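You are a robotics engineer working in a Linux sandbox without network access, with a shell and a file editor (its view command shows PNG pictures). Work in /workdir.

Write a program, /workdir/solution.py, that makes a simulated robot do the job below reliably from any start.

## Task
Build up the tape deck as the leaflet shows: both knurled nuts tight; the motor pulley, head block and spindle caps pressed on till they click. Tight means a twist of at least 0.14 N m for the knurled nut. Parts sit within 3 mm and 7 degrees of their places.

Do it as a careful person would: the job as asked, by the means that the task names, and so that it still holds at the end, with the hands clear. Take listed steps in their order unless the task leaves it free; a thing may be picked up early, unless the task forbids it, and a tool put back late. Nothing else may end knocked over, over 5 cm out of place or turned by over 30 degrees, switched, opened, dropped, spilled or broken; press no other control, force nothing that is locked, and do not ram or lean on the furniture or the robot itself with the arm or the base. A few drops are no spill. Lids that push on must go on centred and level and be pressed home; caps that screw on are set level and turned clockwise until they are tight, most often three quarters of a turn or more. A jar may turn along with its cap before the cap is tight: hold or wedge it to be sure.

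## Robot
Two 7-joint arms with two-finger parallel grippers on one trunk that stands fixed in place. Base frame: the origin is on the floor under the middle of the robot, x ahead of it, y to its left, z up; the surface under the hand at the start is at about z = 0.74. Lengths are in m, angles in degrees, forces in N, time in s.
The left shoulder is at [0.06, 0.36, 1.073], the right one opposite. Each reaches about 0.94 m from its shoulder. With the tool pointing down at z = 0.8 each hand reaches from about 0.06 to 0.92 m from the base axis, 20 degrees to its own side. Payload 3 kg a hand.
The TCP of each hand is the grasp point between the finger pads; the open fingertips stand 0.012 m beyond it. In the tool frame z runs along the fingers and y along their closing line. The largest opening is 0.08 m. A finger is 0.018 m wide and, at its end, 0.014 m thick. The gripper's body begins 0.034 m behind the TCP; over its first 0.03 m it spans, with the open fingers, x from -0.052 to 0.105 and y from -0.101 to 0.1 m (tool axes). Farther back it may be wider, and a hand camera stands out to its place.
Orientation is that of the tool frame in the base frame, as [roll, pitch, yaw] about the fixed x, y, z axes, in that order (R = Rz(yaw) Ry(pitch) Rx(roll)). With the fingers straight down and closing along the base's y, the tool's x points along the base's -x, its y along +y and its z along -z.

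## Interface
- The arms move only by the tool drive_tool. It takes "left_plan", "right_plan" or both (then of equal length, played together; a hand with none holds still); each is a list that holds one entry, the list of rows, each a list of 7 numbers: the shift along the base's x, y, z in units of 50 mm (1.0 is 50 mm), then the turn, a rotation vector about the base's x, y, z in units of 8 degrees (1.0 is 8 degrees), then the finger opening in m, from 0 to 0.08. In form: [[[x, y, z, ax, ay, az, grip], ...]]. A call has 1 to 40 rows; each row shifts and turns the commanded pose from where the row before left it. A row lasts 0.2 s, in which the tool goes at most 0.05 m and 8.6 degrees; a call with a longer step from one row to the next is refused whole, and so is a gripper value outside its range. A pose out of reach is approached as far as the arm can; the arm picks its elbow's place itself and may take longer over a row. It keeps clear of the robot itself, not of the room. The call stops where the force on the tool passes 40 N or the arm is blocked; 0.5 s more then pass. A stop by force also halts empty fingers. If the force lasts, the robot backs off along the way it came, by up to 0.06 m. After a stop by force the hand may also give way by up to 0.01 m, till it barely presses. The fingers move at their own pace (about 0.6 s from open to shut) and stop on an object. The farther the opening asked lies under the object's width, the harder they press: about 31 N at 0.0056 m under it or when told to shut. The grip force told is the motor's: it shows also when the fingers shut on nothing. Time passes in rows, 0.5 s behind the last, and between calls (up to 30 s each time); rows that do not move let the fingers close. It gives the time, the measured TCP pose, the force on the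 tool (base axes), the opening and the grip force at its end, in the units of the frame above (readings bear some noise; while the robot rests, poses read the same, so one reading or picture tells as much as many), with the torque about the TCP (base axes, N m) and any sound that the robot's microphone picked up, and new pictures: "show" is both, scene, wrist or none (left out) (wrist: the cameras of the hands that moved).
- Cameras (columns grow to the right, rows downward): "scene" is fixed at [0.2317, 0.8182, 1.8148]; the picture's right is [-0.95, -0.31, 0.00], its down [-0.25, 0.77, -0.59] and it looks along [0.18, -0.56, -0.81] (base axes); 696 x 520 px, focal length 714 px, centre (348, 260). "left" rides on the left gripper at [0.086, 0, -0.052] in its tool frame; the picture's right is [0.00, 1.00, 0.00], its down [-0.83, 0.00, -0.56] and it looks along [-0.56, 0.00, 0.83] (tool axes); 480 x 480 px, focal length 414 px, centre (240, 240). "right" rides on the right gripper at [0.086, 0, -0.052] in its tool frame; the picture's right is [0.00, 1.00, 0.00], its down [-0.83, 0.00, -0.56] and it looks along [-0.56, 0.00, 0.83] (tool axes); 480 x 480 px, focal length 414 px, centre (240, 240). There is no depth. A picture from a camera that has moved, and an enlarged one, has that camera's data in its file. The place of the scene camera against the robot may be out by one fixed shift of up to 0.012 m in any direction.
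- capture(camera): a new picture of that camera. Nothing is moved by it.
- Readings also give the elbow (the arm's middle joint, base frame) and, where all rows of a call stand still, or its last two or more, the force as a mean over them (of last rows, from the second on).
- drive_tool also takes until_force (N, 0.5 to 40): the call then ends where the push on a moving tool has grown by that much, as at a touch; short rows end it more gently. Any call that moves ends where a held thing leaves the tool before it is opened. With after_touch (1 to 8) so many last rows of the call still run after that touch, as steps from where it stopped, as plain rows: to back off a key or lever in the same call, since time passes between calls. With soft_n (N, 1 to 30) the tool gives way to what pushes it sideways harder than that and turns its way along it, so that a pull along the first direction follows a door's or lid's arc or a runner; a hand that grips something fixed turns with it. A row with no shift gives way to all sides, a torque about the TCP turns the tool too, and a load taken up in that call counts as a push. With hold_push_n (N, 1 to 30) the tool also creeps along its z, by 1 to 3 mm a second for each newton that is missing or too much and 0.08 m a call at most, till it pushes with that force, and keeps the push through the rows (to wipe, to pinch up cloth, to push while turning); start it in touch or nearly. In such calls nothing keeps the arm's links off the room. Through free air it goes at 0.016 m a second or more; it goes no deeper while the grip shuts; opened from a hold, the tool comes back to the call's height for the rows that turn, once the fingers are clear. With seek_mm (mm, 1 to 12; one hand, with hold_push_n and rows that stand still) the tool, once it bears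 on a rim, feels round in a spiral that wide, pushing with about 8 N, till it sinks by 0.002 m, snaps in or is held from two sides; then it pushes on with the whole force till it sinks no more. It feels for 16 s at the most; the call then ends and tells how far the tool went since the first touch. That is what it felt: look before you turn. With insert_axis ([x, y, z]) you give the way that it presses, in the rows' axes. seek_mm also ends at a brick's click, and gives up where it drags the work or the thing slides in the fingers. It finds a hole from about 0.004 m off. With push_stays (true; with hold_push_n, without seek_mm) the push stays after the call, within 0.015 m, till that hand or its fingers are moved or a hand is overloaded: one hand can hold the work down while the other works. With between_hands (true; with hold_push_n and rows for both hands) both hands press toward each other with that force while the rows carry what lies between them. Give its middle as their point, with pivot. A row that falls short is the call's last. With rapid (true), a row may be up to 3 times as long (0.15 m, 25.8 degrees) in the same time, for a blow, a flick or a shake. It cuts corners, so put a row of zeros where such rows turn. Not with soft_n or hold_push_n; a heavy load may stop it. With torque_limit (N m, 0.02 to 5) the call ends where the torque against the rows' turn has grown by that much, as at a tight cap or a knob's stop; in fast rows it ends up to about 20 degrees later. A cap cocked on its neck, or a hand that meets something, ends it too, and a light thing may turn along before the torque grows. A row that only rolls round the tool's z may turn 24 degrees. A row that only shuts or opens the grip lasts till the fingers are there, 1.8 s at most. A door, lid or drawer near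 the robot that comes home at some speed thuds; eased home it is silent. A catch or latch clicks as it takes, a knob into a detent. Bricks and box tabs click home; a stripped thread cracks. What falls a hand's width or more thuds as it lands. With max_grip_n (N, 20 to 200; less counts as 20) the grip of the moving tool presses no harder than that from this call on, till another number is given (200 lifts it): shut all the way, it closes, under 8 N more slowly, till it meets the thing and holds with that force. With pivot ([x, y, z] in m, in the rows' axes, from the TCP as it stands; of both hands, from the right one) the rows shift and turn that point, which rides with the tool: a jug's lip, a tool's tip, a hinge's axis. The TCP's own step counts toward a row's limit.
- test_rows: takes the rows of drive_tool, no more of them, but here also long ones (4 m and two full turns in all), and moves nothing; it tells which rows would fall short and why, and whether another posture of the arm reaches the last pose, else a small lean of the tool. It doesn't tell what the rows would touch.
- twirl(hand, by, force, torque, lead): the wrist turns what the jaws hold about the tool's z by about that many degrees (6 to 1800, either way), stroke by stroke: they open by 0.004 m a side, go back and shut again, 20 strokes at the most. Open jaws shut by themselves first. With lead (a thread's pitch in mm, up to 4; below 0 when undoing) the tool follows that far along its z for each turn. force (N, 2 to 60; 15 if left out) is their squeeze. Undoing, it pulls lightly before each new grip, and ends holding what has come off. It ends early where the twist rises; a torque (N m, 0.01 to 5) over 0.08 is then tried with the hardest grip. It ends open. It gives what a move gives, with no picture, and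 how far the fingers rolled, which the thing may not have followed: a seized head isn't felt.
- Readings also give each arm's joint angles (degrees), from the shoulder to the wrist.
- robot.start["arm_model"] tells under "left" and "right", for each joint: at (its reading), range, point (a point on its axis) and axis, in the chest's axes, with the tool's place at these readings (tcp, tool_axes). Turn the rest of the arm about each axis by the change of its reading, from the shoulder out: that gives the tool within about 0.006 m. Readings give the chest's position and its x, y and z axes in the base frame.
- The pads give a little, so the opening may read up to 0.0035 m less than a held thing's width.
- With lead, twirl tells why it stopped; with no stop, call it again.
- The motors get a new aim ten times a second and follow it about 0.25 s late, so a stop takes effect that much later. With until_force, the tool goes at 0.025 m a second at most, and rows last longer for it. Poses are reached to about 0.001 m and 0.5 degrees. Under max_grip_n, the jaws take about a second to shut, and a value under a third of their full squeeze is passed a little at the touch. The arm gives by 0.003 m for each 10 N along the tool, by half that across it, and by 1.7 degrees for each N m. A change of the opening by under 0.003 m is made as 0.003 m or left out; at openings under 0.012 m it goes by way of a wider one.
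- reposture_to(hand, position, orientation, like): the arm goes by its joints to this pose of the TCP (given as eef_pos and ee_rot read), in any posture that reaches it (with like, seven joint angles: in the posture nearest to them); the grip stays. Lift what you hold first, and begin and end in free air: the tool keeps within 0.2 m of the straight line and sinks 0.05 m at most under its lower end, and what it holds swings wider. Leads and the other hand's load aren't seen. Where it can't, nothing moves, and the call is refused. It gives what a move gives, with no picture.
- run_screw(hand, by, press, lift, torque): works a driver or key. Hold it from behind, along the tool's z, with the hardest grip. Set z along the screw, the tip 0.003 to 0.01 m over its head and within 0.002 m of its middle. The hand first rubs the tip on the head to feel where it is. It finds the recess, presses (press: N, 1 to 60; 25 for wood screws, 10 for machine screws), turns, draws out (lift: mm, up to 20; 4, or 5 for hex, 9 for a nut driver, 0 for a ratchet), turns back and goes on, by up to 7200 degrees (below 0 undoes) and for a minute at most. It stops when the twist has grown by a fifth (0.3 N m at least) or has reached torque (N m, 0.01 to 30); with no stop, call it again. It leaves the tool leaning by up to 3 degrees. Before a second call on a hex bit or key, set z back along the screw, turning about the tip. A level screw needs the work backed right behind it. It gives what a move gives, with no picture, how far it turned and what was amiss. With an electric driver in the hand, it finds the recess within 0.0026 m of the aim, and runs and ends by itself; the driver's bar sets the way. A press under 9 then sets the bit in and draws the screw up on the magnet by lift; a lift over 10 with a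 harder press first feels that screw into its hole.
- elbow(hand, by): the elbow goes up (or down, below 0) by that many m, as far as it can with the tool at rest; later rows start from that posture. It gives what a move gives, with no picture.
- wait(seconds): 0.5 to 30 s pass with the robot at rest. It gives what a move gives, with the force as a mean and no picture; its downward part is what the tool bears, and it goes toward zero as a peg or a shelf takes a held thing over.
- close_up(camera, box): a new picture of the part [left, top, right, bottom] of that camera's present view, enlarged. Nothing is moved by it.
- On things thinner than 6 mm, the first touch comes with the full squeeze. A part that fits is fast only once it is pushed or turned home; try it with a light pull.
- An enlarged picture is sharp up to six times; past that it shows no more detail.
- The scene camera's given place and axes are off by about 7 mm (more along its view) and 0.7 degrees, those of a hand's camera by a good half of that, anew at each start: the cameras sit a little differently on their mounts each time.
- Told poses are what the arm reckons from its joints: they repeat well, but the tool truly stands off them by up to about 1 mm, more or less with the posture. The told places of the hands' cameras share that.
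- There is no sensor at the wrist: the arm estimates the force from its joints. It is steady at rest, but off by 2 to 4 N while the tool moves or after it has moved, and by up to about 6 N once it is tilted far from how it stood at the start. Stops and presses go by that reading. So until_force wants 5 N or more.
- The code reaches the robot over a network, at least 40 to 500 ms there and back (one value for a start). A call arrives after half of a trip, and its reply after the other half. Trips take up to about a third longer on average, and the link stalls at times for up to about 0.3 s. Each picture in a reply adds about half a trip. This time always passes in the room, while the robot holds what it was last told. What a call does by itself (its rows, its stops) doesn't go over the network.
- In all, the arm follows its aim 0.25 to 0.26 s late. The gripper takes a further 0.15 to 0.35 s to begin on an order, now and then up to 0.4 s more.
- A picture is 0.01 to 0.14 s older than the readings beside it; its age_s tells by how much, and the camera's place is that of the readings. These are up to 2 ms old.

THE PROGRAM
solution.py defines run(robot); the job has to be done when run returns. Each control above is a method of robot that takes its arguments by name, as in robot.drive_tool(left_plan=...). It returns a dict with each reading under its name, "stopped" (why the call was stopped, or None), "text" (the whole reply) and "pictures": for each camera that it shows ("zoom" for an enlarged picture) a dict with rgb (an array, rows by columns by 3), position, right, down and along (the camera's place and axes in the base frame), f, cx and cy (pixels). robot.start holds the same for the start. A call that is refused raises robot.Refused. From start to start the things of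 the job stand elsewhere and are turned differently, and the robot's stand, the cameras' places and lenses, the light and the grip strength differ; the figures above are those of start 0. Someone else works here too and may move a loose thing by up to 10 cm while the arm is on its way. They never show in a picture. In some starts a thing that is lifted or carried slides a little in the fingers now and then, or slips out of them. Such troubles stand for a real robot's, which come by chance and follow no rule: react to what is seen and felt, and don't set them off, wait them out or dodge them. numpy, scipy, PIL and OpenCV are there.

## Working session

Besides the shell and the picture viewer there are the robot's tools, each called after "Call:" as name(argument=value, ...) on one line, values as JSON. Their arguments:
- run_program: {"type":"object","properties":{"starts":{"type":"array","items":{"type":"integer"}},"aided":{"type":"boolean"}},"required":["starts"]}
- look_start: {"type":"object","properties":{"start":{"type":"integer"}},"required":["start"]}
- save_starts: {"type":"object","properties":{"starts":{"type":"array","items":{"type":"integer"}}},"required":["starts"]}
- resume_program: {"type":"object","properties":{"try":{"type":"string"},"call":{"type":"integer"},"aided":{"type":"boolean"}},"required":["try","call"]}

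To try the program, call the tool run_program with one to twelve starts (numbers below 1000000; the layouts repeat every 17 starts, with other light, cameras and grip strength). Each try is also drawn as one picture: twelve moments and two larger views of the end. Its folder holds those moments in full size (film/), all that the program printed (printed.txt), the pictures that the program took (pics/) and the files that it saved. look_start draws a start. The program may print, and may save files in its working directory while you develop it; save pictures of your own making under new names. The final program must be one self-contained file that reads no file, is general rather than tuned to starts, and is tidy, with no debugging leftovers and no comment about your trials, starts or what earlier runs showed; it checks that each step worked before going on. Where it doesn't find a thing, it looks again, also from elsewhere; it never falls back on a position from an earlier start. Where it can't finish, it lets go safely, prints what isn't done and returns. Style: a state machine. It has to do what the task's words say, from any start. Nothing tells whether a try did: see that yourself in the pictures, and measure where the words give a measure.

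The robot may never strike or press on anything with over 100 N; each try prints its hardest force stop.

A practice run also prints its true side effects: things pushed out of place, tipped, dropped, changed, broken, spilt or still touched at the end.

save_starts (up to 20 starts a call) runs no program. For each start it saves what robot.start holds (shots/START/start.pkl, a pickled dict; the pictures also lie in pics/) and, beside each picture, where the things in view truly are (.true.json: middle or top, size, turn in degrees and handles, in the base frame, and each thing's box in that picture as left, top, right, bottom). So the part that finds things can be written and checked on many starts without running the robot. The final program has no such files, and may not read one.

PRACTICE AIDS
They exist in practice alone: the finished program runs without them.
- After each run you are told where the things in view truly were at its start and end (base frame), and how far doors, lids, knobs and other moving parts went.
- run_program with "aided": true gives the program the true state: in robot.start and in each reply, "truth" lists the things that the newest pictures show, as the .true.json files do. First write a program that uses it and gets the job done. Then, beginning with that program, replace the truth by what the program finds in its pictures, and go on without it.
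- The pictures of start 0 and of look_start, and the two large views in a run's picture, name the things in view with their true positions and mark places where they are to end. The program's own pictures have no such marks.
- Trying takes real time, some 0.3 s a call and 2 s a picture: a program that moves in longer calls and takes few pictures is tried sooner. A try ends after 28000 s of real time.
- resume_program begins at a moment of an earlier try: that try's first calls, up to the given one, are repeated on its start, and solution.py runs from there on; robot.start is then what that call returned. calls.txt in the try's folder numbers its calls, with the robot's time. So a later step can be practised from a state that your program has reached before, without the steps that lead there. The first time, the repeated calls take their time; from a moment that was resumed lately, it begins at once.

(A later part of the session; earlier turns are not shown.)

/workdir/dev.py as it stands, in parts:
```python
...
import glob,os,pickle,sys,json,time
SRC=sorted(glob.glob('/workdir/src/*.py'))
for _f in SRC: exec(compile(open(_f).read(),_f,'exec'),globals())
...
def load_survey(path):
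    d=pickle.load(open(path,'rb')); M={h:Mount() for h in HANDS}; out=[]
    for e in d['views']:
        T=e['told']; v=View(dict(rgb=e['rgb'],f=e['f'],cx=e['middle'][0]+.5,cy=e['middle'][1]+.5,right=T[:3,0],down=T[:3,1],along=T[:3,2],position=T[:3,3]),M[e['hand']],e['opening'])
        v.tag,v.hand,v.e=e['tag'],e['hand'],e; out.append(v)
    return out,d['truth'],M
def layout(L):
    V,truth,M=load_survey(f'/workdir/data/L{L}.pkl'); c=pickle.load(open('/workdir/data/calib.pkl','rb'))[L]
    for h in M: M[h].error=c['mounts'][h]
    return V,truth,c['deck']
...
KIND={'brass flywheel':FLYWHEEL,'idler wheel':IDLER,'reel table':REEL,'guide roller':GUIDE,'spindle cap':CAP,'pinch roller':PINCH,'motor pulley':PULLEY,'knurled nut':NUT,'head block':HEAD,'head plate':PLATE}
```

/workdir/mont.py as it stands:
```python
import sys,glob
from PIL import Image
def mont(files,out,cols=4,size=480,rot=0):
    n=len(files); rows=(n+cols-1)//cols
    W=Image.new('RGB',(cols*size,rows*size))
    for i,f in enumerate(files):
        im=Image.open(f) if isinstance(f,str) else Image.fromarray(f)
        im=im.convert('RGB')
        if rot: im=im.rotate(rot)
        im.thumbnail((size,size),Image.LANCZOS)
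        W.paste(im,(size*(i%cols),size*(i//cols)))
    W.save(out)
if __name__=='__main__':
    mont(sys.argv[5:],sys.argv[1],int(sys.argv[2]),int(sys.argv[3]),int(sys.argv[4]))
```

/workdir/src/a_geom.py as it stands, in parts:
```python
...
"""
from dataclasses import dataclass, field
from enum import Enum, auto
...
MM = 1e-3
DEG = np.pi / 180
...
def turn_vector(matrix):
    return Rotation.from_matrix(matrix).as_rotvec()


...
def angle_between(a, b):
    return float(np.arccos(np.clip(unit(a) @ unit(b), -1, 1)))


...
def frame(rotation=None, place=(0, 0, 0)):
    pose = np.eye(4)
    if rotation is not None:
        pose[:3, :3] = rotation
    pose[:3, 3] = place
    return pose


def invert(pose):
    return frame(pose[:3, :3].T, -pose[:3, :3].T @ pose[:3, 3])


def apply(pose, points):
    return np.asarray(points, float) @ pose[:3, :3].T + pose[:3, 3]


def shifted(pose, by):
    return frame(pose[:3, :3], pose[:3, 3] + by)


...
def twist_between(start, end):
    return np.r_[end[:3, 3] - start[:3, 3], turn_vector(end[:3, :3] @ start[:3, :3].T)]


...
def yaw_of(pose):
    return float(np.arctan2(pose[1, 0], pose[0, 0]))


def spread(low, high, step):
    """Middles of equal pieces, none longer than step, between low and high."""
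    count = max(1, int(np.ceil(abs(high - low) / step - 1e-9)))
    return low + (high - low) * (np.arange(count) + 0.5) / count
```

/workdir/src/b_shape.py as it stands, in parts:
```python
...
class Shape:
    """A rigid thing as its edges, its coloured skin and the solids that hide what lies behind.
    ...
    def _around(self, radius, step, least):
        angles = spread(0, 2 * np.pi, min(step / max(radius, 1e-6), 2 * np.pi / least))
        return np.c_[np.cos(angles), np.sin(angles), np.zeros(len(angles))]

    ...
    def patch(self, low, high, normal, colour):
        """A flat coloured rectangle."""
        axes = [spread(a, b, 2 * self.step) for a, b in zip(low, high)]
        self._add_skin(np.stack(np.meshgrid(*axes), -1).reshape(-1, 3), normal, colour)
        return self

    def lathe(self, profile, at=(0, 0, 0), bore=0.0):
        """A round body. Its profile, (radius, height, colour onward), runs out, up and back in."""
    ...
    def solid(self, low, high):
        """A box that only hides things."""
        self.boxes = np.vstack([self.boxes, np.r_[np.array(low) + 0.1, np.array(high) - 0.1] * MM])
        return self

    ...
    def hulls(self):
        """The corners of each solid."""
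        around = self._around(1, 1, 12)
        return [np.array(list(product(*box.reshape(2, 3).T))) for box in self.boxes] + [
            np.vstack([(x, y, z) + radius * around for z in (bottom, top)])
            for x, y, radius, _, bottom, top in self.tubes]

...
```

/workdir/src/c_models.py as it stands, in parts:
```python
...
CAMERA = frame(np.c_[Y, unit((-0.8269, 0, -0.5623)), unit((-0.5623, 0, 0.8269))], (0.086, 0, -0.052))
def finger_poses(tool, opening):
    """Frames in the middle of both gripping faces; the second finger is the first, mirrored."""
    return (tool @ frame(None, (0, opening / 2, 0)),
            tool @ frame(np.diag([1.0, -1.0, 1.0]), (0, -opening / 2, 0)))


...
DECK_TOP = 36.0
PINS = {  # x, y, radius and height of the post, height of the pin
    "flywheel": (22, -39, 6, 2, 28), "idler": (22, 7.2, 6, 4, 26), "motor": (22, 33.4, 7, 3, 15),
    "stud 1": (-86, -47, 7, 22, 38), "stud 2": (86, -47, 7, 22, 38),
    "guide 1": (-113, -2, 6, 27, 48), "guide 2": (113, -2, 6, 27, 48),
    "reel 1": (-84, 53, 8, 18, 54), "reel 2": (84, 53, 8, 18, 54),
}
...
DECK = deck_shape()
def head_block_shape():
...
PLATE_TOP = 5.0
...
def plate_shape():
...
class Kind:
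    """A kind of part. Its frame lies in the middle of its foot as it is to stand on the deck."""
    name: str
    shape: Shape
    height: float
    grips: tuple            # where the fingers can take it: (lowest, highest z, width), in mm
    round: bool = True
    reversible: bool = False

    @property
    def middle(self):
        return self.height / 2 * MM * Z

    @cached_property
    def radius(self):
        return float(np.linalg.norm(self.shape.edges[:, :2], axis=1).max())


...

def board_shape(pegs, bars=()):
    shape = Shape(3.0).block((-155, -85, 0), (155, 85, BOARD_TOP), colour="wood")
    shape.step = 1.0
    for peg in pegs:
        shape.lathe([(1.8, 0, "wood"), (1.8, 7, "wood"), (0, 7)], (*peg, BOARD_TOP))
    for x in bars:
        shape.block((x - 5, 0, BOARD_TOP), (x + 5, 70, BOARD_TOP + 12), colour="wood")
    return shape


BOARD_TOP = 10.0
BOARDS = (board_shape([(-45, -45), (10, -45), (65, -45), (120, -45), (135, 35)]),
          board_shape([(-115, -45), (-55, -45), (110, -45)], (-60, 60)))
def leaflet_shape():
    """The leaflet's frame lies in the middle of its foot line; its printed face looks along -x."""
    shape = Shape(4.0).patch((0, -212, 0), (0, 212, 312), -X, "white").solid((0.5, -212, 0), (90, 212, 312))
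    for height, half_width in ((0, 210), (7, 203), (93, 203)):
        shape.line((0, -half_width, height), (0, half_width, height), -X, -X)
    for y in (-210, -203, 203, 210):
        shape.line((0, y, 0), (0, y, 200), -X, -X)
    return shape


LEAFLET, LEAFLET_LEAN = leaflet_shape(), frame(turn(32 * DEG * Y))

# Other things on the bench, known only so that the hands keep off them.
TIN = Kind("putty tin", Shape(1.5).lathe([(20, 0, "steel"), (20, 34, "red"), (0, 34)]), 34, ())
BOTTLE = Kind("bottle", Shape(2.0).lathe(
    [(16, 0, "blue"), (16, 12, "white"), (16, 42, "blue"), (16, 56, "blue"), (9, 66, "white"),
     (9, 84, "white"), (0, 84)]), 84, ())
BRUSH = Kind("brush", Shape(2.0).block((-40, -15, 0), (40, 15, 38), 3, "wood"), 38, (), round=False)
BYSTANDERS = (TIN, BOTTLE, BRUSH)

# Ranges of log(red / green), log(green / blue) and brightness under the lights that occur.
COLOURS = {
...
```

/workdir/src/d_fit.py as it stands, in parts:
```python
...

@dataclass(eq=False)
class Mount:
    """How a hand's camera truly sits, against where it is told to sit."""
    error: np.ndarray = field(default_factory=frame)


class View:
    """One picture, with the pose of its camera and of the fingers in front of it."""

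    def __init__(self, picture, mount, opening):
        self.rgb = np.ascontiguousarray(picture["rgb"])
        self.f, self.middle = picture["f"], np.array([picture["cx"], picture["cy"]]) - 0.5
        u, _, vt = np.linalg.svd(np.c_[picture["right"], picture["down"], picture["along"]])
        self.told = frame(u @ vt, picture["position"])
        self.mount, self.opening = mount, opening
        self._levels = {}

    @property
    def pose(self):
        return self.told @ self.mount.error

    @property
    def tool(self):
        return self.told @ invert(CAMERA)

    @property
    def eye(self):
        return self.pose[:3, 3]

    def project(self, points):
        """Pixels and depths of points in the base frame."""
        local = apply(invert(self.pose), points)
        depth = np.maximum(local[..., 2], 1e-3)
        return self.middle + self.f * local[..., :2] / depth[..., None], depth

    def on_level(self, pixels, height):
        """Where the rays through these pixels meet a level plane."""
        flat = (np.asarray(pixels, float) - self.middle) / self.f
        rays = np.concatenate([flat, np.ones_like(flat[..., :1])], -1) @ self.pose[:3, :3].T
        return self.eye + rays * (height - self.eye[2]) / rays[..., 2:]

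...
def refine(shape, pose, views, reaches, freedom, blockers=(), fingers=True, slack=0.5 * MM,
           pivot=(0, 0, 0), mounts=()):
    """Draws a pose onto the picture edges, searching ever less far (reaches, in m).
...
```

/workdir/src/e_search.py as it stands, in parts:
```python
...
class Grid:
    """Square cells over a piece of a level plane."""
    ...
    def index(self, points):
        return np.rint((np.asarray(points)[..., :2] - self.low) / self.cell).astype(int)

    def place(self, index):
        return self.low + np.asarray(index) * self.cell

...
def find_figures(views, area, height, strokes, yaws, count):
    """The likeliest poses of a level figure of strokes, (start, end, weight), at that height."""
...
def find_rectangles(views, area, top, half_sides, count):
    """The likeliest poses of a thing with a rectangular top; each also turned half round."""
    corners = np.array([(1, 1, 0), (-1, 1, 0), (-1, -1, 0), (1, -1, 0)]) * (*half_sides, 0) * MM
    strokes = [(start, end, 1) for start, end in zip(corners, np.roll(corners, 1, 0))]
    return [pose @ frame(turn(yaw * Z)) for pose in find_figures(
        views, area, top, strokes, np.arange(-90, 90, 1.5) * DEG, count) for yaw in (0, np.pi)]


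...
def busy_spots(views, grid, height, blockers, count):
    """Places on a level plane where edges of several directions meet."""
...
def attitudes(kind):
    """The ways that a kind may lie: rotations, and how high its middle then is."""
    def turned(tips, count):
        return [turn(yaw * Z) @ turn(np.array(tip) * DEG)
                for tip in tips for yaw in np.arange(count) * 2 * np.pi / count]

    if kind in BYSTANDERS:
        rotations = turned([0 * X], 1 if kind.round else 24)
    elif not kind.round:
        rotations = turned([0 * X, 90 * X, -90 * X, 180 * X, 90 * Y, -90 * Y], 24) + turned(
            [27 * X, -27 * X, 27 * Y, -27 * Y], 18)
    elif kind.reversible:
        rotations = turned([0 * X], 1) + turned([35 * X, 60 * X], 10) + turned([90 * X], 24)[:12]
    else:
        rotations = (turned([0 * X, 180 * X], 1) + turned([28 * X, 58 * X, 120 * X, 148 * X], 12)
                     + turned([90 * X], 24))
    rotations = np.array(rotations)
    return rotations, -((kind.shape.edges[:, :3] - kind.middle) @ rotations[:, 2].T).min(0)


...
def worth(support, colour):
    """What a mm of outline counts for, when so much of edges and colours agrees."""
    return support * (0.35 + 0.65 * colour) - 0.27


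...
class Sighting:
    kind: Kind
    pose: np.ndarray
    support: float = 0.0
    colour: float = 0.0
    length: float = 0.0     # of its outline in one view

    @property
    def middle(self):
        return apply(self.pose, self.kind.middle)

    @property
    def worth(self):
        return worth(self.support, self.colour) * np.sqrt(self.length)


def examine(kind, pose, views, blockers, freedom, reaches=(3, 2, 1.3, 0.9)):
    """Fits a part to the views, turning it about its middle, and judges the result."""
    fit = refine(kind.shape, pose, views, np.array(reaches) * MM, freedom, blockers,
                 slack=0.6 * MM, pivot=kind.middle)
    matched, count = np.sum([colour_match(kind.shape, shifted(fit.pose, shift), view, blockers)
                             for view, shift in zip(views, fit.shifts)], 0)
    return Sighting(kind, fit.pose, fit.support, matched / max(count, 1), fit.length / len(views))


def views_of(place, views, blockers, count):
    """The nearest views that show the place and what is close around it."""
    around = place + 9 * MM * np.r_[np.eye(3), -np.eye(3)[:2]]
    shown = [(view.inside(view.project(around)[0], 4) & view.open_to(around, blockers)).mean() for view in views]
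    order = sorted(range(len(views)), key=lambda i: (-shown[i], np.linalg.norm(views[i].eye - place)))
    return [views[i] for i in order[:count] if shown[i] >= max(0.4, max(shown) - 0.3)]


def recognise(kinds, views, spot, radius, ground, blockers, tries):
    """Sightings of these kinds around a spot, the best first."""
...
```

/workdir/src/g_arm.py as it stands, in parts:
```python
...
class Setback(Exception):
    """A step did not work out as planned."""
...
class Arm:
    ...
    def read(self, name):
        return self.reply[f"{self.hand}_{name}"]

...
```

```bash
cd /workdir && python - <<'E'
import re
def sub(path,old,new,count=1):
    s=open(path).read(); assert old in s,(path,old); open(path,'w').write(s.replace(old,new,count))
sub('src/a_geom.py','from dataclasses import dataclass, field','from copy import copy\nfrom dataclasses import dataclass, field, replace')
sub('src/b_shape.py','around = self._around(1, 1, 12)','around = self._around(1, 1, 20)')
sub('src/b_shape.py','''    @cached_property
    def hulls''','''    def joined(self, other, offset):
        """This shape with another one set on it."""
        shape, (x, y, z) = Shape(self.step), offset
        shape.edges = np.vstack([self.edges, other.edges + np.r_[offset, np.zeros(11)]])
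        shape.walls = np.vstack([self.walls, other.walls + np.r_[offset, np.zeros(4)]])
        shape.tubes = np.vstack([self.tubes, other.tubes + (x, y, 0, 0, z, z)])
        shape.boxes = np.vstack([self.boxes, other.boxes + np.r_[offset, offset]])
        return shape

    @cached_property
    def hulls''')
s=open('src/c_models.py').read()
a=s.index('@dataclass(eq=False)\nclass Kind'); b=s.index('def board_shape')
s=s[:a]+'''@dataclass(eq=False)
class Grip:
    """Where the fingers can take a part: along a line midway between two faces."""
    width: float
    start: np.ndarray
    end: np.ndarray
    across: np.ndarray = None   # the way that the fingers shut; any, about a round part

    @cached_property
    def line(self):
        """Points on the line, one for each mm."""
        along = spread(0, 1, MM / np.linalg.norm(self.end - self.start))[:, None]
        return self.start + along * (self.end - self.start)


def grip(width, start, end, across=None):
    return Grip(width * MM, np.array(start) * MM, np.array(end) * MM, across)


@dataclass(eq=False)
class Kind:
    """A kind of part. Its frame lies in the middle of its foot as it is to stand on the deck."""
    name: str
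    shape: Shape
    height: float
    grips: tuple = ()
    topple: float = 0.0     # the tilt from which it no longer falls back onto its foot
    round: bool = True
    reversible: bool = False

    @property
    def middle(self):
        return self.height / 2 * Z

    @cached_property
    def points(self):
        return self.shape.edges[:, :3]

    @cached_property
    def radius(self):
        return float(np.linalg.norm(self.points[:, :2], axis=1).max())

    def tilt(self, upward):
        """Its tilt when its axis has this upward part."""
        return np.arccos(np.clip(np.abs(upward) if self.reversible else upward, -1, 1))


def turned_part(name, step, topple, waists, profile, reversible=False):
    """A round part. The fingers take it by a waist, (lowest z, highest z, width), or by its ends."""
    shape, height = Shape(step).lathe([(2.7, 0.9), *profile], bore=profile[-1][0]), profile[-1][1]
    grips = [grip(width, low * Z, high * Z) for low, high, width in waists]
    grips.append(grip(height, (-3.5, 0, height / 2), (3.5, 0, height / 2), Z))
    return Kind(name, shape, height * MM, tuple(grips), topple * DEG, reversible=reversible)


PULLEY = turned_part("motor pulley", 0.8, 35, ((14.5, 23.5, 12), (0.5, 13, 15.8)), [
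    (3.3, 0, "brass"), (7.4, 0), (7.9, 0.5, "brass"), (7.9, 13), (6, 14.2, "brass"), (6, 23.4),
    (5.4, 24, "brass"), (0, 24)])
FLYWHEEL = turned_part("flywheel", 1.5, 70, ((16, 45, 9.8), (0, 14, 54.6)), [
    (3.7, 0, "brass"), (27.3, 0, "brass"), (27.3, 14.2, "brass"), (21.7, 14.2, "brass"),
    (11.8, 14.2, "brass"), (4.9, 14.2, "steel"), (4.9, 28.3, "steel"), (4.9, 45), (3.9, 46, "steel"),
    (0, 46)])
IDLER = turned_part("idler wheel", 1.2, 66, ((9.5, 19.5, 13.8), (1, 8, 34.4)), [
    (3.7, 0, "steel"), (11.5, 0, "black"), (16.2, 0), (17.2, 1, "black"), (17.2, 7.8),
    (16.2, 8.8, "black"), (11.5, 8.8, "steel"), (6.9, 8.8, "steel"), (6.9, 19.5), (6.4, 20, "steel"),
    (2.6, 20)])
NUT = turned_part("knurled nut", 0.8, 33, ((5, 14, 18),), [
    (3.2, 0, "steel"), (5.5, 0, "steel"), (5.5, 5, "steel"), (9, 5, "steel"), (9, 14, "steel"), (2.5, 14)])
PINCH = turned_part("pinch roller", 0.9, 45, ((1, 17, 20.2),), [
    (3.7, 0), (4.6, 0, "black"), (9.4, 0), (10.1, 0.7, "black"), (10.1, 17.3), (9.4, 18, "black"),
    (4.6, 18, "brass"), (2.6, 18)], reversible=True)
GUIDE = turned_part("guide roller", 0.8, 40, ((0, 18, 15.6),), [
    (3.7, 0, "white"), (7.8, 0, "white"), (7.8, 4.5), (6.6, 5.5, "white"), (6.6, 12.5),
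    (7.8, 13.5, "white"), (7.8, 18, "white"), (3, 18)], reversible=True)
REEL = turned_part("reel table", 1.5, 70, ((13.5, 25.5, 13.8), (0, 12, 49.2)), [
    (3.7, 0, "white"), (24.6, 0, "white"), (24.6, 12, "white"), (22.6, 12.5, "green"),
    (10.8, 12.5, "white"), (6.9, 12, "white"), (6.9, 25.8, "white"), (2.6, 25.8)])
CAP = turned_part("spindle cap", 0.8, 40, ((0, 13, 15),), [
    (3.5, 0, "red"), (7.5, 0, "red"), (7.5, 9.4, "red"), (7.5, 12.9, "red"), (4.1, 16, "red"), (0, 16)])
HEAD = Kind("head block", head_block_shape(), 21.3 * MM,
            (grip(36, 2 * Z, 20 * Z, X), grip(21.9, (0, -1.95, 5.5), (0, -1.95, 16), Y)), 37 * DEG, False)
PLATE = Kind("head plate", plate_shape(), PLATE_TOP * MM,
             (grip(44, (-45, 0, 2.5), (45, 0, 2.5), Y),), 70 * DEG, False)
SMALL_KINDS = (PULLEY, FLYWHEEL, IDLER, NUT, PINCH, GUIDE, REEL, CAP, HEAD)


@dataclass(eq=False)
class Seat:
    """A part's place on the deck."""
    kind: Kind
    place: np.ndarray       # of its foot, in the deck's frame
    rise: float             # how far above that it is clear of the pins
    rest: float             # how far above that it rests till it is pressed or screwed on
    clicks: bool = False
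    screws: bool = False


def seat(kind, at, height, rise, rest=0.0, **fastening):
    return Seat(kind, np.array([*at[:2], DECK_TOP + height]) * MM, rise * MM, rest * MM, **fastening)


SEATS = (  # in the leaflet's order
    seat(PULLEY, PINS["motor"], 3, 12, 2, clicks=True), seat(FLYWHEEL, PINS["flywheel"], 2, 26),
    seat(IDLER, PINS["idler"], 4, 22), seat(PLATE, (0, -47), 22, 26),
    *(seat(NUT, PINS[name], 27, 11, 5, screws=True) for name in ("stud 1", "stud 2")),
    seat(PINCH, (22, -55), 27, 21), seat(HEAD, (-32, -36), 27, 9, 1, clicks=True),
    *(seat(GUIDE, PINS[name], 27, 21) for name in ("guide 1", "guide 2")),
    *(seat(REEL, PINS[name], 18, 36) for name in ("reel 1", "reel 2")),
    *(seat(CAP, PINS[name], 44, 10, 2, clicks=True) for name in ("reel 1", "reel 2")),
)


'''+s[b:]
s=s.replace('''    shape = Shape(4.0).patch((0, -212, 0), (0, 212, 312), -X, "white").solid((0.5, -212, 0), (90, 212, 312))
''','''    shape = Shape(4.0)
    for height in range(0, 312, 26):
        shape.solid((0.5, -212, height - 0.2), (90, 212, height + 26))
''')
s=s.replace('(0, 34)]), 34, ())','(0, 34)]), 34 * MM)').replace('(0, 84)]), 84, ())','(0, 84)]), 84 * MM)').replace('"wood"), 38, (), round=False)','"wood"), 38 * MM, round=False)')
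open('src/c_models.py','w').write(s)
sub('src/d_fit.py','''    def project(self, points):''','''    def taken_from(self, tool):
        """The same picture, had the tool stood there."""
        view = copy(self)
        view.told = tool @ CAMERA
        return view

    def project(self, points):''')
sub('src/e_search.py','-((kind.shape.edges[:, :3] - kind.middle)','-((kind.points - kind.middle)')
E
cat > src/f_space.py <<'E'
# ---------------------------------------------------------------- room for the hand

TIP_ROOM, BODY_ROOM = 1.3 * MM, 4 * MM


def face_points(low, high, step):
    """Points all over the faces of a box, given in mm."""
    axes = [np.linspace(a, b, int(np.ceil((b - a) / step)) + 1) for a, b in zip(low, high)]
    points = np.stack(np.meshgrid(*axes), -1).reshape(-1, 3)
    return points[((points == low) | (points == high)).any(1)] * MM


def finger_points(opening):
    """Points on both fingers, which taper toward their tips, in the tool frame."""
    points = face_points((-9, 0, -33), (9, 14.5, 12), 3)
    points[:, 0] *= np.interp(points[:, 2], (-20 * MM, 0), (1.2, 1))
    points[:, 1] *= np.interp(points[:, 2], (-20 * MM, 12 * MM), (1.83, 1))
    return np.vstack([apply(pose, points) for pose in finger_poses(frame(), opening)])


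BODY_POINTS = np.vstack([
    face_points((-21, -102, -100), (21, 102, -34), 9), face_points((-52, -16, -84), (-30, 16, -49), 9),
    face_points((66, -16, -78), (106, 16, -39), 9),
    [(45 * MM * np.cos(angle), 45 * MM * np.sin(angle), z * MM)
     for angle in spread(0, 2 * np.pi, 0.2) for z in (-107, -120, -135, -150)]])


class Space:
    """Level by level, how far the nearest thing is. All things are taken to reach down to the table,
    so a pose that is free can be reached from straight above."""

    def __init__(self, things, table, grid):
        self.grid = grid
        self.heights = np.full(grid.size, table, np.float32)
        hulls = [apply(pose, corners) for shape, pose in things for corners in shape.hulls]
        for corners in sorted(hulls, key=lambda corners: corners[:, 2].max()):
            cells = np.rint(16 * (corners[:, :2] - grid.low) / grid.cell).astype(np.int32)[:, ::-1]
            top = table + np.rint((corners[:, 2].max() - table) / MM) * MM
            cv2.fillConvexPoly(self.heights, cv2.convexHull(cells.copy()), max(top, table), shift=4)
        self.levels = np.unique(self.heights)
        self.gaps = np.full((len(self.levels) + 1, *grid.size), 255, np.uint8)
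        for gaps, level in zip(self.gaps, self.levels):
            cells = cv2.distanceTransform((self.heights < level).astype(np.uint8), cv2.DIST_L2, 5)
            gaps[:] = np.minimum(4 * cells, 255)

    def cells(self, points):
        cells = self.grid.index(points).clip(0, np.array(self.grid.size) - 1)
        return cells[..., 0], cells[..., 1]

    def height(self, points):
        return self.heights[self.cells(points)]

    def gap(self, points):
        """The level distance from each point to the nearest thing that reaches its height."""
        return self.gaps[np.searchsorted(self.levels, points[..., 2]), *self.cells(points)] * (self.grid.cell / 4)

    def room(self, tools, points, below):
        """For each tool pose, the least gap around its points, which also keep that far above things."""
        tools = np.asarray(tools)
        return np.concatenate([
            self.gap(points @ some[:, :3, :3].transpose(0, 2, 1) + some[:, None, :3, 3] - below * Z).min(1)
            for some in np.array_split(tools, len(tools) // 200 + 1)])

    def body_room(self, tools):
        return self.room(tools, BODY_POINTS, BODY_ROOM) - BODY_ROOM

    def finger_room(self, tools, opening):
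        return self.room(tools, finger_points(opening), TIP_ROOM)

    def best_openings(self, tools, width, gaps):
        """For each tool pose about a part: the best opening, and how far the hand may then stray."""
        tools = np.asarray(tools)
        leeway = np.minimum(self.body_room(tools), self.finger_room(tools, width) * 2)
        free = leeway > 0
        choices = np.zeros((len(gaps), len(tools)))
        for choice, gap in zip(choices, gaps if free.any() else ()):
            choice[free] = np.minimum(self.finger_room(tools[free], width + 2 * gap), gap)
        return width + 2 * np.array(gaps)[choices.argmax(0)], np.minimum(leeway, choices.max(0))
E
cat > src/h_bench.py <<'E'
# ---------------------------------------------------------------- what is on the bench

TABLE = 0.74
BENCH_AREA = np.array([[0.2, -0.58], [0.95, 0.65]])
LIKELY = 0.06       # the least worth of a sighting that is more than chance


def best_fit(shape, poses, views, reaches, freedom, least, **options):
    """The best supported of the fits that start at these poses, if it is supported enough."""
    fits = [refine(shape, pose, views, np.array(reaches) * MM, freedom, **options) for pose in poses]
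    return max((fit for fit in fits if fit.support >= least), key=lambda fit: fit.support, default=None)


def level_freedom(across, upward, yaw):
    return np.array([across * MM, across * MM, upward * MM, 1e-4, 1e-4, yaw * DEG])


class Bench:
    """The deck as far as it is built up, the fixtures and the loose things."""

    def __init__(self):
        self.deck, self.assembly = None, DECK
        self.leaflet, self.boards, self.plate_home = None, [], None
        self.loose = []

    @property
    def table(self):
        return TABLE if self.deck is None else self.deck[2, 3]

    def seat_pose(self, seat):
        return self.deck @ frame(None, seat.place)

    def blockers(self, without=None):
        """The large things that hide others."""
        return [(self.assembly, self.deck), *([(LEAFLET, self.leaflet)] if self.leaflet is not None else []),
                *((part.kind.shape, part.pose) for part in self.loose
                  if part.kind is PLATE and part is not without)]

    def things(self, without=None):
        return [*self.blockers(without), *self.boards, *(
            (part.kind.shape, part.pose) for part in self.loose
            if part.kind is not PLATE and part is not without and not part.spare)]

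    def space(self, without=None, near=None):
        """The room over the whole bench or, more finely, near a place."""
        grid = (Grid(BENCH_AREA[0] - 0.15, BENCH_AREA[1] + 0.15, 3 * MM) if near is None
                else Grid(near[:2] - 0.2, near[:2] + 0.2, MM))
        return Space(self.things(without), self.table, grid)

    def grounds(self, spot, radius):
        """The heights of the surfaces that a part may lie on near a spot, the nearest first."""
        tops = [(self.deck, (127, 85), DECK_TOP), *((pose, (155, 85), BOARD_TOP) for _, pose in self.boards)]
        if len(self.assembly.boxes) > len(DECK.boxes):
            tops.insert(0, (self.deck @ frame(None, (0, -47 * MM, 0)), (98, 22), DECK_TOP + 27))
        heights = [next((top for pose, half, top in tops if (np.abs(
            apply(invert(pose), np.r_[spot[:2], 0] + radius * way)[:2]) < np.array(half) * MM).all()), 0)
            for way in (0 * X, X, Y, -X, -Y)]
        return [self.table + height * MM for height in dict.fromkeys(heights)]

    def find_deck(self, views):
        poses = [shifted(pose, -DECK_TOP * MM * Z) for pose in find_rectangles(
            views, BENCH_AREA, self.table + DECK_TOP * MM, (125.6, 84.2), 4)]
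        fit = best_fit(self.assembly, poses, views, (7, 4, 2, 1), level_freedom(10, 2, 2), 0.4, slack=4 * MM)
        if fit is None:
            raise Setback("the deck is not in sight")
        self.deck = frame(fit.pose[:3, :3], (*fit.pose[:2, 3], self.table))

    def calibrate(self, views):
        """Fits the deck to all views at once, and with it how the cameras sit."""
        mounts = list({view.mount: None for view in views})
        fit = best_fit(self.assembly, [self.deck], views, (10, 7, 5, 3, 2, 1.5, 1, 1, 0.7),
                       level_freedom(10, 0.4, 2), 0.45, slack=0.7 * MM, mounts=mounts)
        if fit is None:
            raise Setback("the pictures of the deck do not agree")
        note("calibrated", fit.support, fit.pose[:3, 3], [twist_between(frame(), m.error) * 1e3 for m in mounts])  #D
        self.deck = fit.pose

    def find_leaflet(self, views):
        """Its foot is a long edge behind the deck that ends on both sides."""
        strokes = [(-0.21 * Y, 0.21 * Y, 1), (0.22 * Y, 0.28 * Y, -1.5), (-0.28 * Y, -0.22 * Y, -1.5)]
        x, y = self.deck[:2, 3]
        feet = find_figures(views, np.array([[x + 0.05, y - 0.25], [1.05, y + 0.25]]), self.table, strokes,
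                            np.arange(-30, 30) * DEG, 4)
        fit = best_fit(LEAFLET, [foot @ LEAFLET_LEAN for foot in feet], views, (12, 6, 3, 2, 1.5),
                       (0.01, 0.02, 0.0005, 0.02, 0.02, 0.03), 0.5, blockers=self.blockers()[:1])
        if fit is not None:
            self.leaflet = fit.pose

    def find_plate(self, views):
        """On its bars, or else flat on a board, the table or the deck."""
        for height in (BOARD_TOP + 12, BOARD_TOP - 5, DECK_TOP + 8):
            poses = [shifted(pose, -PLATE_TOP * MM * Z) for pose in find_rectangles(
                views, BENCH_AREA, self.table + (height + PLATE_TOP) * MM, (98, 22), 4)]
            plates = [examine(PLATE, pose, views_of(pose[:3, 3], views, (), 4), self.blockers(),
                              (0.01, 0.01, 0.006, 0.1, 0.1, 0.1), (7, 5, 3, 2, 1))
                      for pose in poses if views_of(pose[:3, 3], views, (), 4)]
            plate = max(plates, key=lambda plate: plate.worth, default=None)
            if plate and plate.support > 0.5 and plate.colour > 0.5:
                self.loose.append(plate)
                return

    def find_boards(self, views):
        """The board that the plate came on has the bars."""
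        poses = [shifted(pose, -BOARD_TOP * MM * Z) for pose in find_rectangles(
            views, BENCH_AREA, self.table + BOARD_TOP * MM, (155, 85), 6) if pose[0, 0] > 0]
        found = []
        while len(found) < 2:
            fit = best_fit(PLAIN_BOARD, poses, views, (5, 3, 2, 1, 1), level_freedom(10, 0.5, 2), 0.3,
                           blockers=self.blockers())
            if fit is None:
                raise Setback("the boards are not in sight")
            found.append(fit.pose)
            poses = [pose for pose in poses if np.linalg.norm(pose[:2, 3] - fit.pose[:2, 3]) > 0.17]
        found.sort(key=lambda pose: -np.linalg.norm(pose[:3, 3] - self.plate_home))
        self.boards = list(zip(BOARDS, found))

    def identify(self, kinds, views, spot, radius):
        """Sightings of the thing at a spot, the best first."""
        blockers = self.blockers()
        first = recognise(kinds, views, spot, radius, self.grounds(spot, 0)[0], blockers, (6, 2))
        if not first or first[0].worth < LIKELY / 2:
            return first
        again = [sighting for ground in self.grounds(first[0].middle, 12 * MM) for sighting in recognise(
            [first[0].kind], views, first[0].middle, 8 * MM, ground, blockers, (5, 5))]
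        return sorted(first + again, key=lambda sighting: -sighting.worth)

    def find_parts(self, views, wanted):
        """Looks for these kinds, one entry a part, wherever edges meet."""
        kinds = [kind for kind in SMALL_KINDS if kind in wanted] + list(BYSTANDERS)
        middles = np.array([pose[:2, 3] for _, pose in self.boards])
        grid = Grid(middles.min(0) - (0.26, 0.32), middles.max(0) + (0.32, 0.22), 1.5 * MM)
        spots = busy_spots(views, grid, self.table + 15 * MM, self.blockers(), 45)
        found = []
        for spot in spots:
            if not any(part.covers(spot) and part.worth > 2 * LIKELY for part in found):
                found += self.identify(kinds, views, spot, 20 * MM)[:1]
        for part in sorted(found, key=lambda part: -part.worth):
            if part.worth > LIKELY and not any(part.overlaps(other) for other in self.loose):
                part.spare = (part.kind not in BYSTANDERS and
                              sum(other.kind is part.kind for other in self.loose) >= wanted.count(part.kind))
                self.loose.append(part)

    def take_stock(self, views, wanted):
        self.loose = []
        self.find_leaflet(views)
        if PLATE in wanted:
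            self.find_plate(views)
        if self.plate_home is None:
            if not self.loose:
                raise Setback("the head plate is not in sight")
            self.plate_home = self.loose[0].middle
        self.find_boards(views)
        self.find_parts(views, wanted)
E
python - <<'E'
def sub(path,old,new,count=1):
    s=open(path).read(); assert old in s,(path,old); open(path,'w').write(s.replace(old,new,count))
sub('src/c_models.py','BOARDS = (board_shape','PLAIN_BOARD = board_shape(())\nBOARDS = (board_shape')
sub('src/e_search.py','''    length: float = 0.0     # of its outline in one view
''','''    length: float = 0.0     # of its outline in one view
    spare: bool = False     # better sightings make up the number of such parts
''')
sub('src/e_search.py','''        return worth(self.support, self.colour) * np.sqrt(self.length)
''','''        return worth(self.support, self.colour) * np.sqrt(self.length)

    @property
    def tilt(self):
        return float(self.kind.tilt(self.pose[2, 2]))

    def covers(self, spot):
        return np.linalg.norm(self.middle[:2] - spot[:2]) < self.kind.radius + 4 * MM

    def overlaps(self, other):
        return (PLATE not in (self.kind, other.kind) and
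                np.linalg.norm(self.middle - other.middle) < 0.6 * (self.kind.radius + other.kind.radius))
''')
s=open('dev.py').read()
s=s.replace("SRC=sorted","def note(*a): pass\nSRC=sorted")
open('dev.py','w').write(s)
E
cat > t24.py <<'E'
from dev import *
labels=pickle.load(open('data/labels.pkl','rb'))
def att_err(k,A,B):
    if not k.round: return np.linalg.norm(turn_vector(A[:3,:3].T@B[:3,:3]))/DEG
    a=angle_between(A[:3,2],B[:3,2])/DEG
    return min(a,180-a) if k.reversible else a
for L in map(int,sys.argv[1:]):
    V,truth,M=load_survey(f'data/L{L}.pkl'); B=Bench(); t0=time.time()
    B.find_deck([v for v in V if v.tag=='survey']); B.deck[2,3]=0.7407; B.calibrate(V); t1=time.time()
    B.take_stock(V,[s.kind for s in SEATS]); txt=[]; used=[]
    for o in labels[L]:
        k=KIND[o['name']]; c=np.array(o['truth']['centre']) if k is not PLATE else o['pose'][:3,3]; s=min(B.loose,key=lambda s:np.linalg.norm(s.middle-c)); d=np.linalg.norm(s.middle-c)
        used.append(s); e=att_err(k,s.pose,o['pose'])
        txt.append('%s:%d'%(k.name[:3],s.worth*1e3)+'S'*int(s.spare)+('' if s.kind is k and d<0.005 and e<15 else '(!%s d%d a%d)'%(s.kind.name[:3],d*1e3,e)))
    print(L,' '.join(txt),'|',' '.join('%s:%d'%(s.kind.name[:3],s.worth*1e3)+'S'*int(s.spare) for s in B.loose if s not in used),'t %.0f %.0f'%(t1-t0,time.time()-t1),flush=True)
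    pickle.dump(dict(deck=B.deck,leaflet=B.leaflet,boards=[p for _,p in B.boards],loose=[(s.kind.name,s.pose,s.spare) for s in B.loose]),open(f'data/bench{L}.pkl','wb'))
E
export OMP_NUM_THREADS=1 OPENBLAS_NUM_THREADS=1; (python t24.py 0 1 2 3 4 5 6 7 8 > a.txt 2>&1 & python t24.py 9 10 11 12 13 14 15 16 > b.txt 2>&1; wait); cat a.txt b.txt
```

```text
0 fly:313 idl:314 ree:360 gui:185 ree:388 gui:179 hea:393 pin:182 mot:128 spi:130 spi:195 hea:118 knu:147 knu:162 | bot:165 ree:125S ree:115S put:104 hea:89S hea:73S t 5 30
1 fly:320 idl:339 ree:399 gui:189 ree:424 gui:137 hea:487 pin:212 mot:130 spi:196 spi:191 hea:212 knu:143 knu:96 | bot:173 idl:133S put:114 bru:96 bru:87 ree:72S t 4 32
2 fly:335 idl:377 ree:384 gui:206 ree:372 gui:201 hea:483 pin:170 mot:163 spi:181 spi:175 hea:235 knu:134 knu:173 | bru:268 put:168 bot:165 bru:94 bru:85 bru:82 bru:79 hea:75S ree:72S t 5 30
3 fly:147 idl:276(!idl d11 a179) ree:418 gui:139 ree:173 gui:173(!ree d70 a0) hea:416 pin:194 mot:173(!ree d57 a88) spi:106 spi:81(!spi d7 a179) hea:198 knu:166 knu:118 | bru:93 ree:77S t 5 30
4 fly:280 idl:230(!idl d8 a179) ree:405 gui:179 ree:405 gui:115 hea:448 pin:100(!pin d4 a16) mot:81 spi:83 spi:97 hea:74(!bru d30 a69) knu:76(!knu d5 a10) knu:224 | bru:262 put:162 bot:153 hea:144 hea:66S knu:63S t 5 32
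5 fly:323 idl:337 ree:404 gui:196 ree:423 gui:189 hea:455 pin:172 mot:128 spi:194 spi:188 hea:210 knu:153 knu:129 | bru:248 put:183 bot:156 bru:94 gui:76S hea:70S t 5 31
6 fly:272 idl:378 ree:384 gui:204 ree:416 gui:204 hea:485 pin:176 mot:108 spi:193 spi:192 hea:158 knu:141 knu:137 | bot:170 bru:141 bru:122 hea:97S knu:62S t 5 31
7 fly:262 idl:239(!idl d10 a179) ree:271 gui:69(!gui d7 a6) ree:404 gui:81(!gui d6 a5) hea:424 pin:163 mot:404(!ree d46 a86) spi:69(!gui d81 a5) spi:404(!ree d59 a0) hea:130 knu:123 knu:145 | ree:155S ree:154S bru:105 knu:99S t 5 31
8 fly:379 idl:288 ree:393 gui:206 ree:400 gui:225 hea:457 pin:195 mot:159 spi:182 spi:189 hea:160 knu:131 knu:116 | bot:151 hea:93S put:86 bru:84 gui:68S bru:66 t 5 33
9 fly:79(!fly d5 a2) idl:267(!idl d10 a179) ree:422 gui:70(!gui d8 a0) ree:386 gui:83(!gui d7 a6) hea:439 pin:126 mot:76 spi:118 spi:149(!spi d3 a179) hea:209 knu:140 knu:140 | bru:102 bru:83 ree:78S bru:64 t 5 29
10 fly:286 idl:266 ree:400 gui:171 ree:340 gui:193 hea:472 pin:178 mot:102 spi:110 spi:132 hea:200 knu:127 knu:150 | bot:143 hea:101S bru:81 ree:65S t 4 26
Traceback (most recent call last):
  File "/workdir/t24.py", line 9, in <module>
    B.find_deck([v for v in V if v.tag=='survey']); B.deck[2,3]=0.7407; B.calibrate(V); t1=time.time()
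    ~~~~~~~~~~~^^^^^^^^^^^^^^^^^^^^^^^^^^^^^^^^^^^
  File "/workdir/src/h_bench.py", line 65, in find_deck
    raise Setback("the deck is not in sight")
dev.Setback: the deck is not in sight
```

```bash
cd /workdir && cat > t25.py <<'E'
from dev import *
C=pickle.load(open('data/calib.pkl','rb')); FIX=pickle.load(open('data/fix.pkl','rb'))
for L in (3,4,7,9):
    b=pickle.load(open(f'data/bench{L}.pkl','rb'))
    print(L,(b['deck'][:3,3]-C[L]['deck'][:3,3])*1e3,[(p[:2,3]-q[:2,3])*1e3 for p,q in zip(b['boards'],FIX[L]['boards'])])
for L in (11,3,9):
    V,truth,M=load_survey(f'data/L{L}.pkl'); S=[v for v in V if v.tag=='survey']
    P=[shifted(p,-.036*Z) for p in find_rectangles(S,BENCH_AREA,0.776,(125.6,84.2),4)]
    for p in P:
        f=refine(DECK,p,S,np.array([7,4,2,1])*MM,level_freedom(10,2,2),slack=4*MM); print(L,(p[:2,3]-C[L]['deck'][:2,3])*1e3,round(f.support,2),end='; ')
    print()
    V,truth,deck=layout(L)
    P=[shifted(p,-.01*Z) for p in find_rectangles(V,BENCH_AREA,0.7507,(155,85),6) if p[0,0]>0]
    for p in P:
        f=refine(PLAIN_BOARD,p,V,np.array([5,3,2,1,1])*MM,level_freedom(10,.5,2),[(DECK,deck)]); print(L,p[:2,3],int(yaw_of(p)/DEG),round(f.support,2),'%.2f'%f.length,end='; ')
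    print(FIX[L]['boards'][0][:2,3],FIX[L]['boards'][1][:2,3])
E
python t25.py; cat t18.py | head -20
```

```text
3 [0.   0.01 0.  ] [array([295.92, 177.6 ]), array([-0.2 ,  1.12])]
4 [ 0.03 -0.29  0.07] [array([-0.44, -0.1 ]), array([-266.71, -160.45])]
7 [-0. -0. -0.] [array([289.93, 117.15]), array([-0.2 ,  0.24])]
9 [ 0.5  -0.4   0.07] [array([309.66, 187.29]), array([46.7 ,  0.24])]
11 [-7.64 -4.71] 0.18; 11 [-7.64 -4.71] 0.4; 11 [  7.36 256.29] 0.17; 11 [  7.36 256.29] 0.16; 11 [-43.64 259.29] 0.17; 11 [-43.64 259.29] 0.16; 11 [-7.64 46.29] 0.14; 11 [-7.64 46.29] 0.15; 
11 [0.54 0.23] -1 0.81 6.73; 11 [0.49 0.23] -3 0.65 6.23; 11 [ 0.55 -0.29] 3 0.66 5.78; 11 [0.26 0.16] -90 0.44 3.68; 11 [0.26 0.16] 90 0.44 3.68; 11 [0.25 0.22] -88 0.53 3.30; 11 [ 0.26 -0.14] -90 0.5 3.69; 11 [ 0.26 -0.14] 90 0.5 3.69; [ 0.54 -0.29] [0.54 0.23]
3 [ 0.25 -2.57] 0.73; 3 [ 0.25 -2.57] 0.3; 3 [ 15.25 240.43] 0.15; 3 [ 15.25 240.43] 0.14; 3 [-38.75 243.43] 0.17; 3 [-38.75 243.43] 0.17; 3 [  36.25 -257.57] 0.12; 3 [  36.25 -257.57] 0.12; 
3 [0.63 0.23] -4 0.8 7.65; 3 [ 0.65 -0.27] -1 0.66 6.65; 3 [0.59 0.23] -4 0.58 7.03; 3 [ 0.94 -0.1 ] -85 0.61 5.37; 3 [ 0.26 -0.14] -90 0.3 2.84; 3 [ 0.26 -0.14] 90 0.3 2.84; 3 [ 0.52 -0.32] -88 0.2 5.31; [ 0.65 -0.28] [0.63 0.22]
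9 [-4.43 -1.87] 0.74; 9 [-4.43 -1.87] 0.31; 9 [ -4.43 241.13] 0.2; 9 [ -4.43 241.13] 0.17; 9 [-55.43 241.13] 0.21; 9 [-55.43 241.13] 0.21; 9 [ 163.57 -649.87] 0.18; 9 [ 163.57 -649.87] 0.18; 
9 [0.59 0.43] 0 0.79 5.59; 9 [ 0.59 -0.07] 0 0.65 6.60; 9 [0.62 0.19] 88 0.32 4.81; 9 [ 0.79 -0.47] 1 0.25 1.45; 9 [0.9  0.12] -87 0.57 7.03; 9 [ 0.79 -0.36] 1 0.42 2.66; [ 0.59 -0.07] [0.54 0.43]
from dev import *
AREA=np.array([[0.3,-0.45],[0.8,0.5]])
for L in range(17):
    V,truth,deck=layout(L); z=deck[2,3]
    S=[v for v in V if v.tag=='survey']
    t0=time.time()
    C=find_rectangles(S,AREA,z+.01,(155,85),6)
    res=[]
    for c in C:
        if yaw_of(c)**2>(np.pi/2)**2: continue
        f=refine(BOARDS[0],shifted(c,-0.01*Z),S,np.array([5,3,2,1])*MM,[.01,.01,.0005,1e-4,1e-4,.03],[(DECK,deck)],slack=0.7*MM)
        res.append(f)
    res.sort(key=lambda f:-f.support); F=[res[0]]+[f for f in res if np.linalg.norm(f.pose[:3,3]-res[0].pose[:3,3])>0.17][:1]
    F.sort(key=lambda f:f.pose[1,3])
    print(L,end=' ')
    for f in F:
        print([round(1e3*refine(B,f.pose@frame(turn(y*Z)),S,np.array([1.5,1])*MM,[.01,.01,.0005,1e-4,1e-4,.03],[(DECK,deck)],slack=0.7*MM).evidence) for B in BOARDS for y in (0,np.pi)],end=' ')
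    t1=time.time()
    strokes=[(-.21*Y,.21*Y,1),(.22*Y,.28*Y,-1.5),(-.28*Y,-.22*Y,-1.5)]
    C=find_figures(S,np.array([[deck[0,3]+0.08,deck[1,3]-0.2],[1.05,deck[1,3]+0.2]]),z,strokes,np.arange(-30,30,1)*DEG,8)
```

```bash
cd /workdir && python - <<'E'
def sub(path,old,new,count=1):
    s=open(path).read(); assert old in s,(path,old); open(path,'w').write(s.replace(old,new,count))
s=open('src/c_models.py').read()
a=s.index('# Other things on the bench'); b=s.index('# Ranges of log')
s=s[:a]+'''# Well beside the boards other things may stand; the hands stay above them.
CLUTTER = Shape(1).solid((-350, 235, 0), (450, 600, 90))

'''+s[b:]
open('src/c_models.py','w').write(s)
sub('src/e_search.py','''    if kind in BYSTANDERS:
        rotations = turned([0 * X], 1 if kind.round else 24)
    elif not kind.round:''','''    if not kind.round:''')
p='src/h_bench.py'
sub(p,'key=lambda fit: fit.support, default','key=lambda fit: fit.evidence, default')
sub(p,'(7, 4, 2, 1), level_freedom(10, 2, 2), 0.4, slack','(10, 7, 4, 2, 1), level_freedom(10, 2, 2), 0.35, slack')
sub(p,'(155, 85), 6) if pose[0, 0] > 0]','(155, 85), 10) if pose[0, 0] > 0.7]')
sub(p,'level_freedom(10, 0.5, 2), 0.3,','level_freedom(10, 0.5, 2), 0.42,')
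sub(p,'kinds = [kind for kind in SMALL_KINDS if kind in wanted] + list(BYSTANDERS)','kinds = [kind for kind in SMALL_KINDS if kind in wanted]')
sub(p,'''        for part in sorted(found, key=lambda part: -part.worth):
            if part.worth > LIKELY and not any(part.overlaps(other) for other in self.loose):
                part.spare = (part.kind not in BYSTANDERS and
                              sum(other.kind is part.kind for other in self.loose) >= wanted.count(part.kind))
''','''        for part in sorted(found, key=lambda part: -part.worth / (1 + self.remoteness(part.middle) / 0.12)):
            if part.worth > LIKELY and not any(part.overlaps(other) for other in self.loose):
                part.spare = sum(other.kind is part.kind for other in self.loose) >= wanted.count(part.kind)
''')
sub(p,'''    def grounds(self''','''    def remoteness(self, place):
        """How far a place is from the nearest board."""
        return min(np.linalg.norm(np.maximum(np.abs(apply(invert(pose), place)[:2]) - (0.155, 0.085), 0))
                   for _, pose in self.boards)

    def grounds(self''')
sub(p,'''        return [*self.blockers(without), *self.boards, *(
''','''        clutter = [(CLUTTER, pose @ frame(np.diag([1, np.sign(pose[1, 3] - self.deck[1, 3]), 1])))
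                   for _, pose in self.boards if without is None or self.remoteness(without.middle) < 0.1]
        return [*self.blockers(without), *self.boards, *clutter, *(
''')
E
export OMP_NUM_THREADS=1 OPENBLAS_NUM_THREADS=1; (python t24.py 0 1 2 3 4 5 6 7 8 > a.txt 2>&1 & python t24.py 9 10 11 12 13 14 15 16 > b.txt 2>&1; wait); cat a.txt b.txt
```

```text
0 fly:313 idl:315 ree:360 gui:186 ree:389 gui:178 hea:393 pin:183 mot:128 spi:130 spi:193 hea:117 knu:147 knu:162 | ree:125S ree:93S hea:73S hea:88S knu:73S t 5 30
1 fly:320 idl:339 ree:399 gui:189 ree:424 gui:138 hea:486 pin:212 mot:130 spi:196 spi:193 hea:213 knu:143 knu:96 | ree:142S ree:72S knu:79S t 5 30
2 fly:335 idl:377 ree:384 gui:206 ree:372 gui:201 hea:483 pin:170 mot:163 spi:181 spi:175 hea:236 knu:134 knu:173 | ree:96S ree:76S ree:71S knu:92S gui:81S hea:78S t 5 28
3 fly:248 idl:334 ree:417 gui:139 ree:385 gui:205 hea:415 pin:193 mot:134 spi:106 spi:177 hea:198 knu:166 knu:118 |  t 4 27
4 fly:206 idl:270 ree:405 gui:179 ree:405 gui:114 hea:449 pin:188 mot:81 spi:83 spi:172 hea:146 knu:150 knu:224 | knu:63S t 5 26
5 fly:323 idl:338 ree:404 gui:196 ree:423 gui:189 hea:455 pin:172 mot:129 spi:194 spi:188 hea:210 knu:153 knu:129 | ree:60S hea:139S knu:89S gui:73S gui:76S t 5 29
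6 fly:272 idl:377 ree:384 gui:204 ree:416 gui:204 hea:485 pin:176 mot:108 spi:193 spi:192 hea:158 knu:142 knu:138 | ree:89S hea:106S knu:61S knu:61S t 5 30
7 fly:262 idl:285 ree:402 gui:194 ree:405 gui:214 hea:424 pin:163 mot:99 spi:173 spi:181 hea:131 knu:122 knu:144 | ree:155S ree:154S hea:91S gui:70S gui:73S t 5 30
8 fly:379 idl:287 ree:393 gui:207 ree:400 gui:224 hea:457 pin:195 mot:160 spi:182 spi:189 hea:159 knu:130 knu:116 | gui:102S hea:96S gui:68S t 5 31
9 fly:260 idl:329 ree:430 gui:189 ree:385 gui:189 hea:439 pin:126 mot:113 spi:118 spi:192 hea:209 knu:140 knu:140 | ree:119S hea:112S knu:84S hea:71S t 5 30
10 fly:286 idl:266 ree:399 gui:171 ree:340 gui:193 hea:473 pin:178 mot:104 spi:110 spi:132 hea:200 knu:126 knu:150 | ree:90S ree:65S t 5 25
11 fly:287 idl:312 ree:343 gui:173 ree:406 gui:190 hea:377 pin:178 mot:86 spi:169 spi:162 hea:133(!hea d1 a179) knu:137 knu:150 | idl:94S knu:65S t 5 29
12 fly:335 idl:272 ree:384 gui:164 ree:361 gui:179 hea:486 pin:194 mot:118 spi:140 spi:149 hea:215 knu:144 knu:111 | ree:131S hea:76S gui:82S gui:92S t 4 30
13 fly:281 idl:332 ree:370 gui:197 ree:384 gui:162 hea:458 pin:201 mot:112 spi:160 spi:162 hea:176 knu:124 knu:158 | hea:100S hea:85S knu:64S knu:72S t 5 31
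14 fly:282 idl:282 ree:407 gui:209 ree:373 gui:182 hea:405 pin:193 mot:153 spi:186 spi:193 hea:209 knu:142 knu:161 | ree:124S ree:82S hea:104S hea:100S knu:69S knu:61S pin:60S t 5 31
15 fly:277 idl:351 ree:392 gui:190 ree:373 gui:157 hea:446 pin:140 mot:115 spi:168 spi:168 hea:210 knu:133 knu:124 | gui:74S t 6 31
16 fly:301 idl:250 ree:398 gui:189 ree:337 gui:98 hea:473 pin:188 mot:115 spi:171 spi:113 hea:203 knu:128 knu:155 | ree:126S knu:102S hea:110S ree:90S ree:66S t 5 26
```

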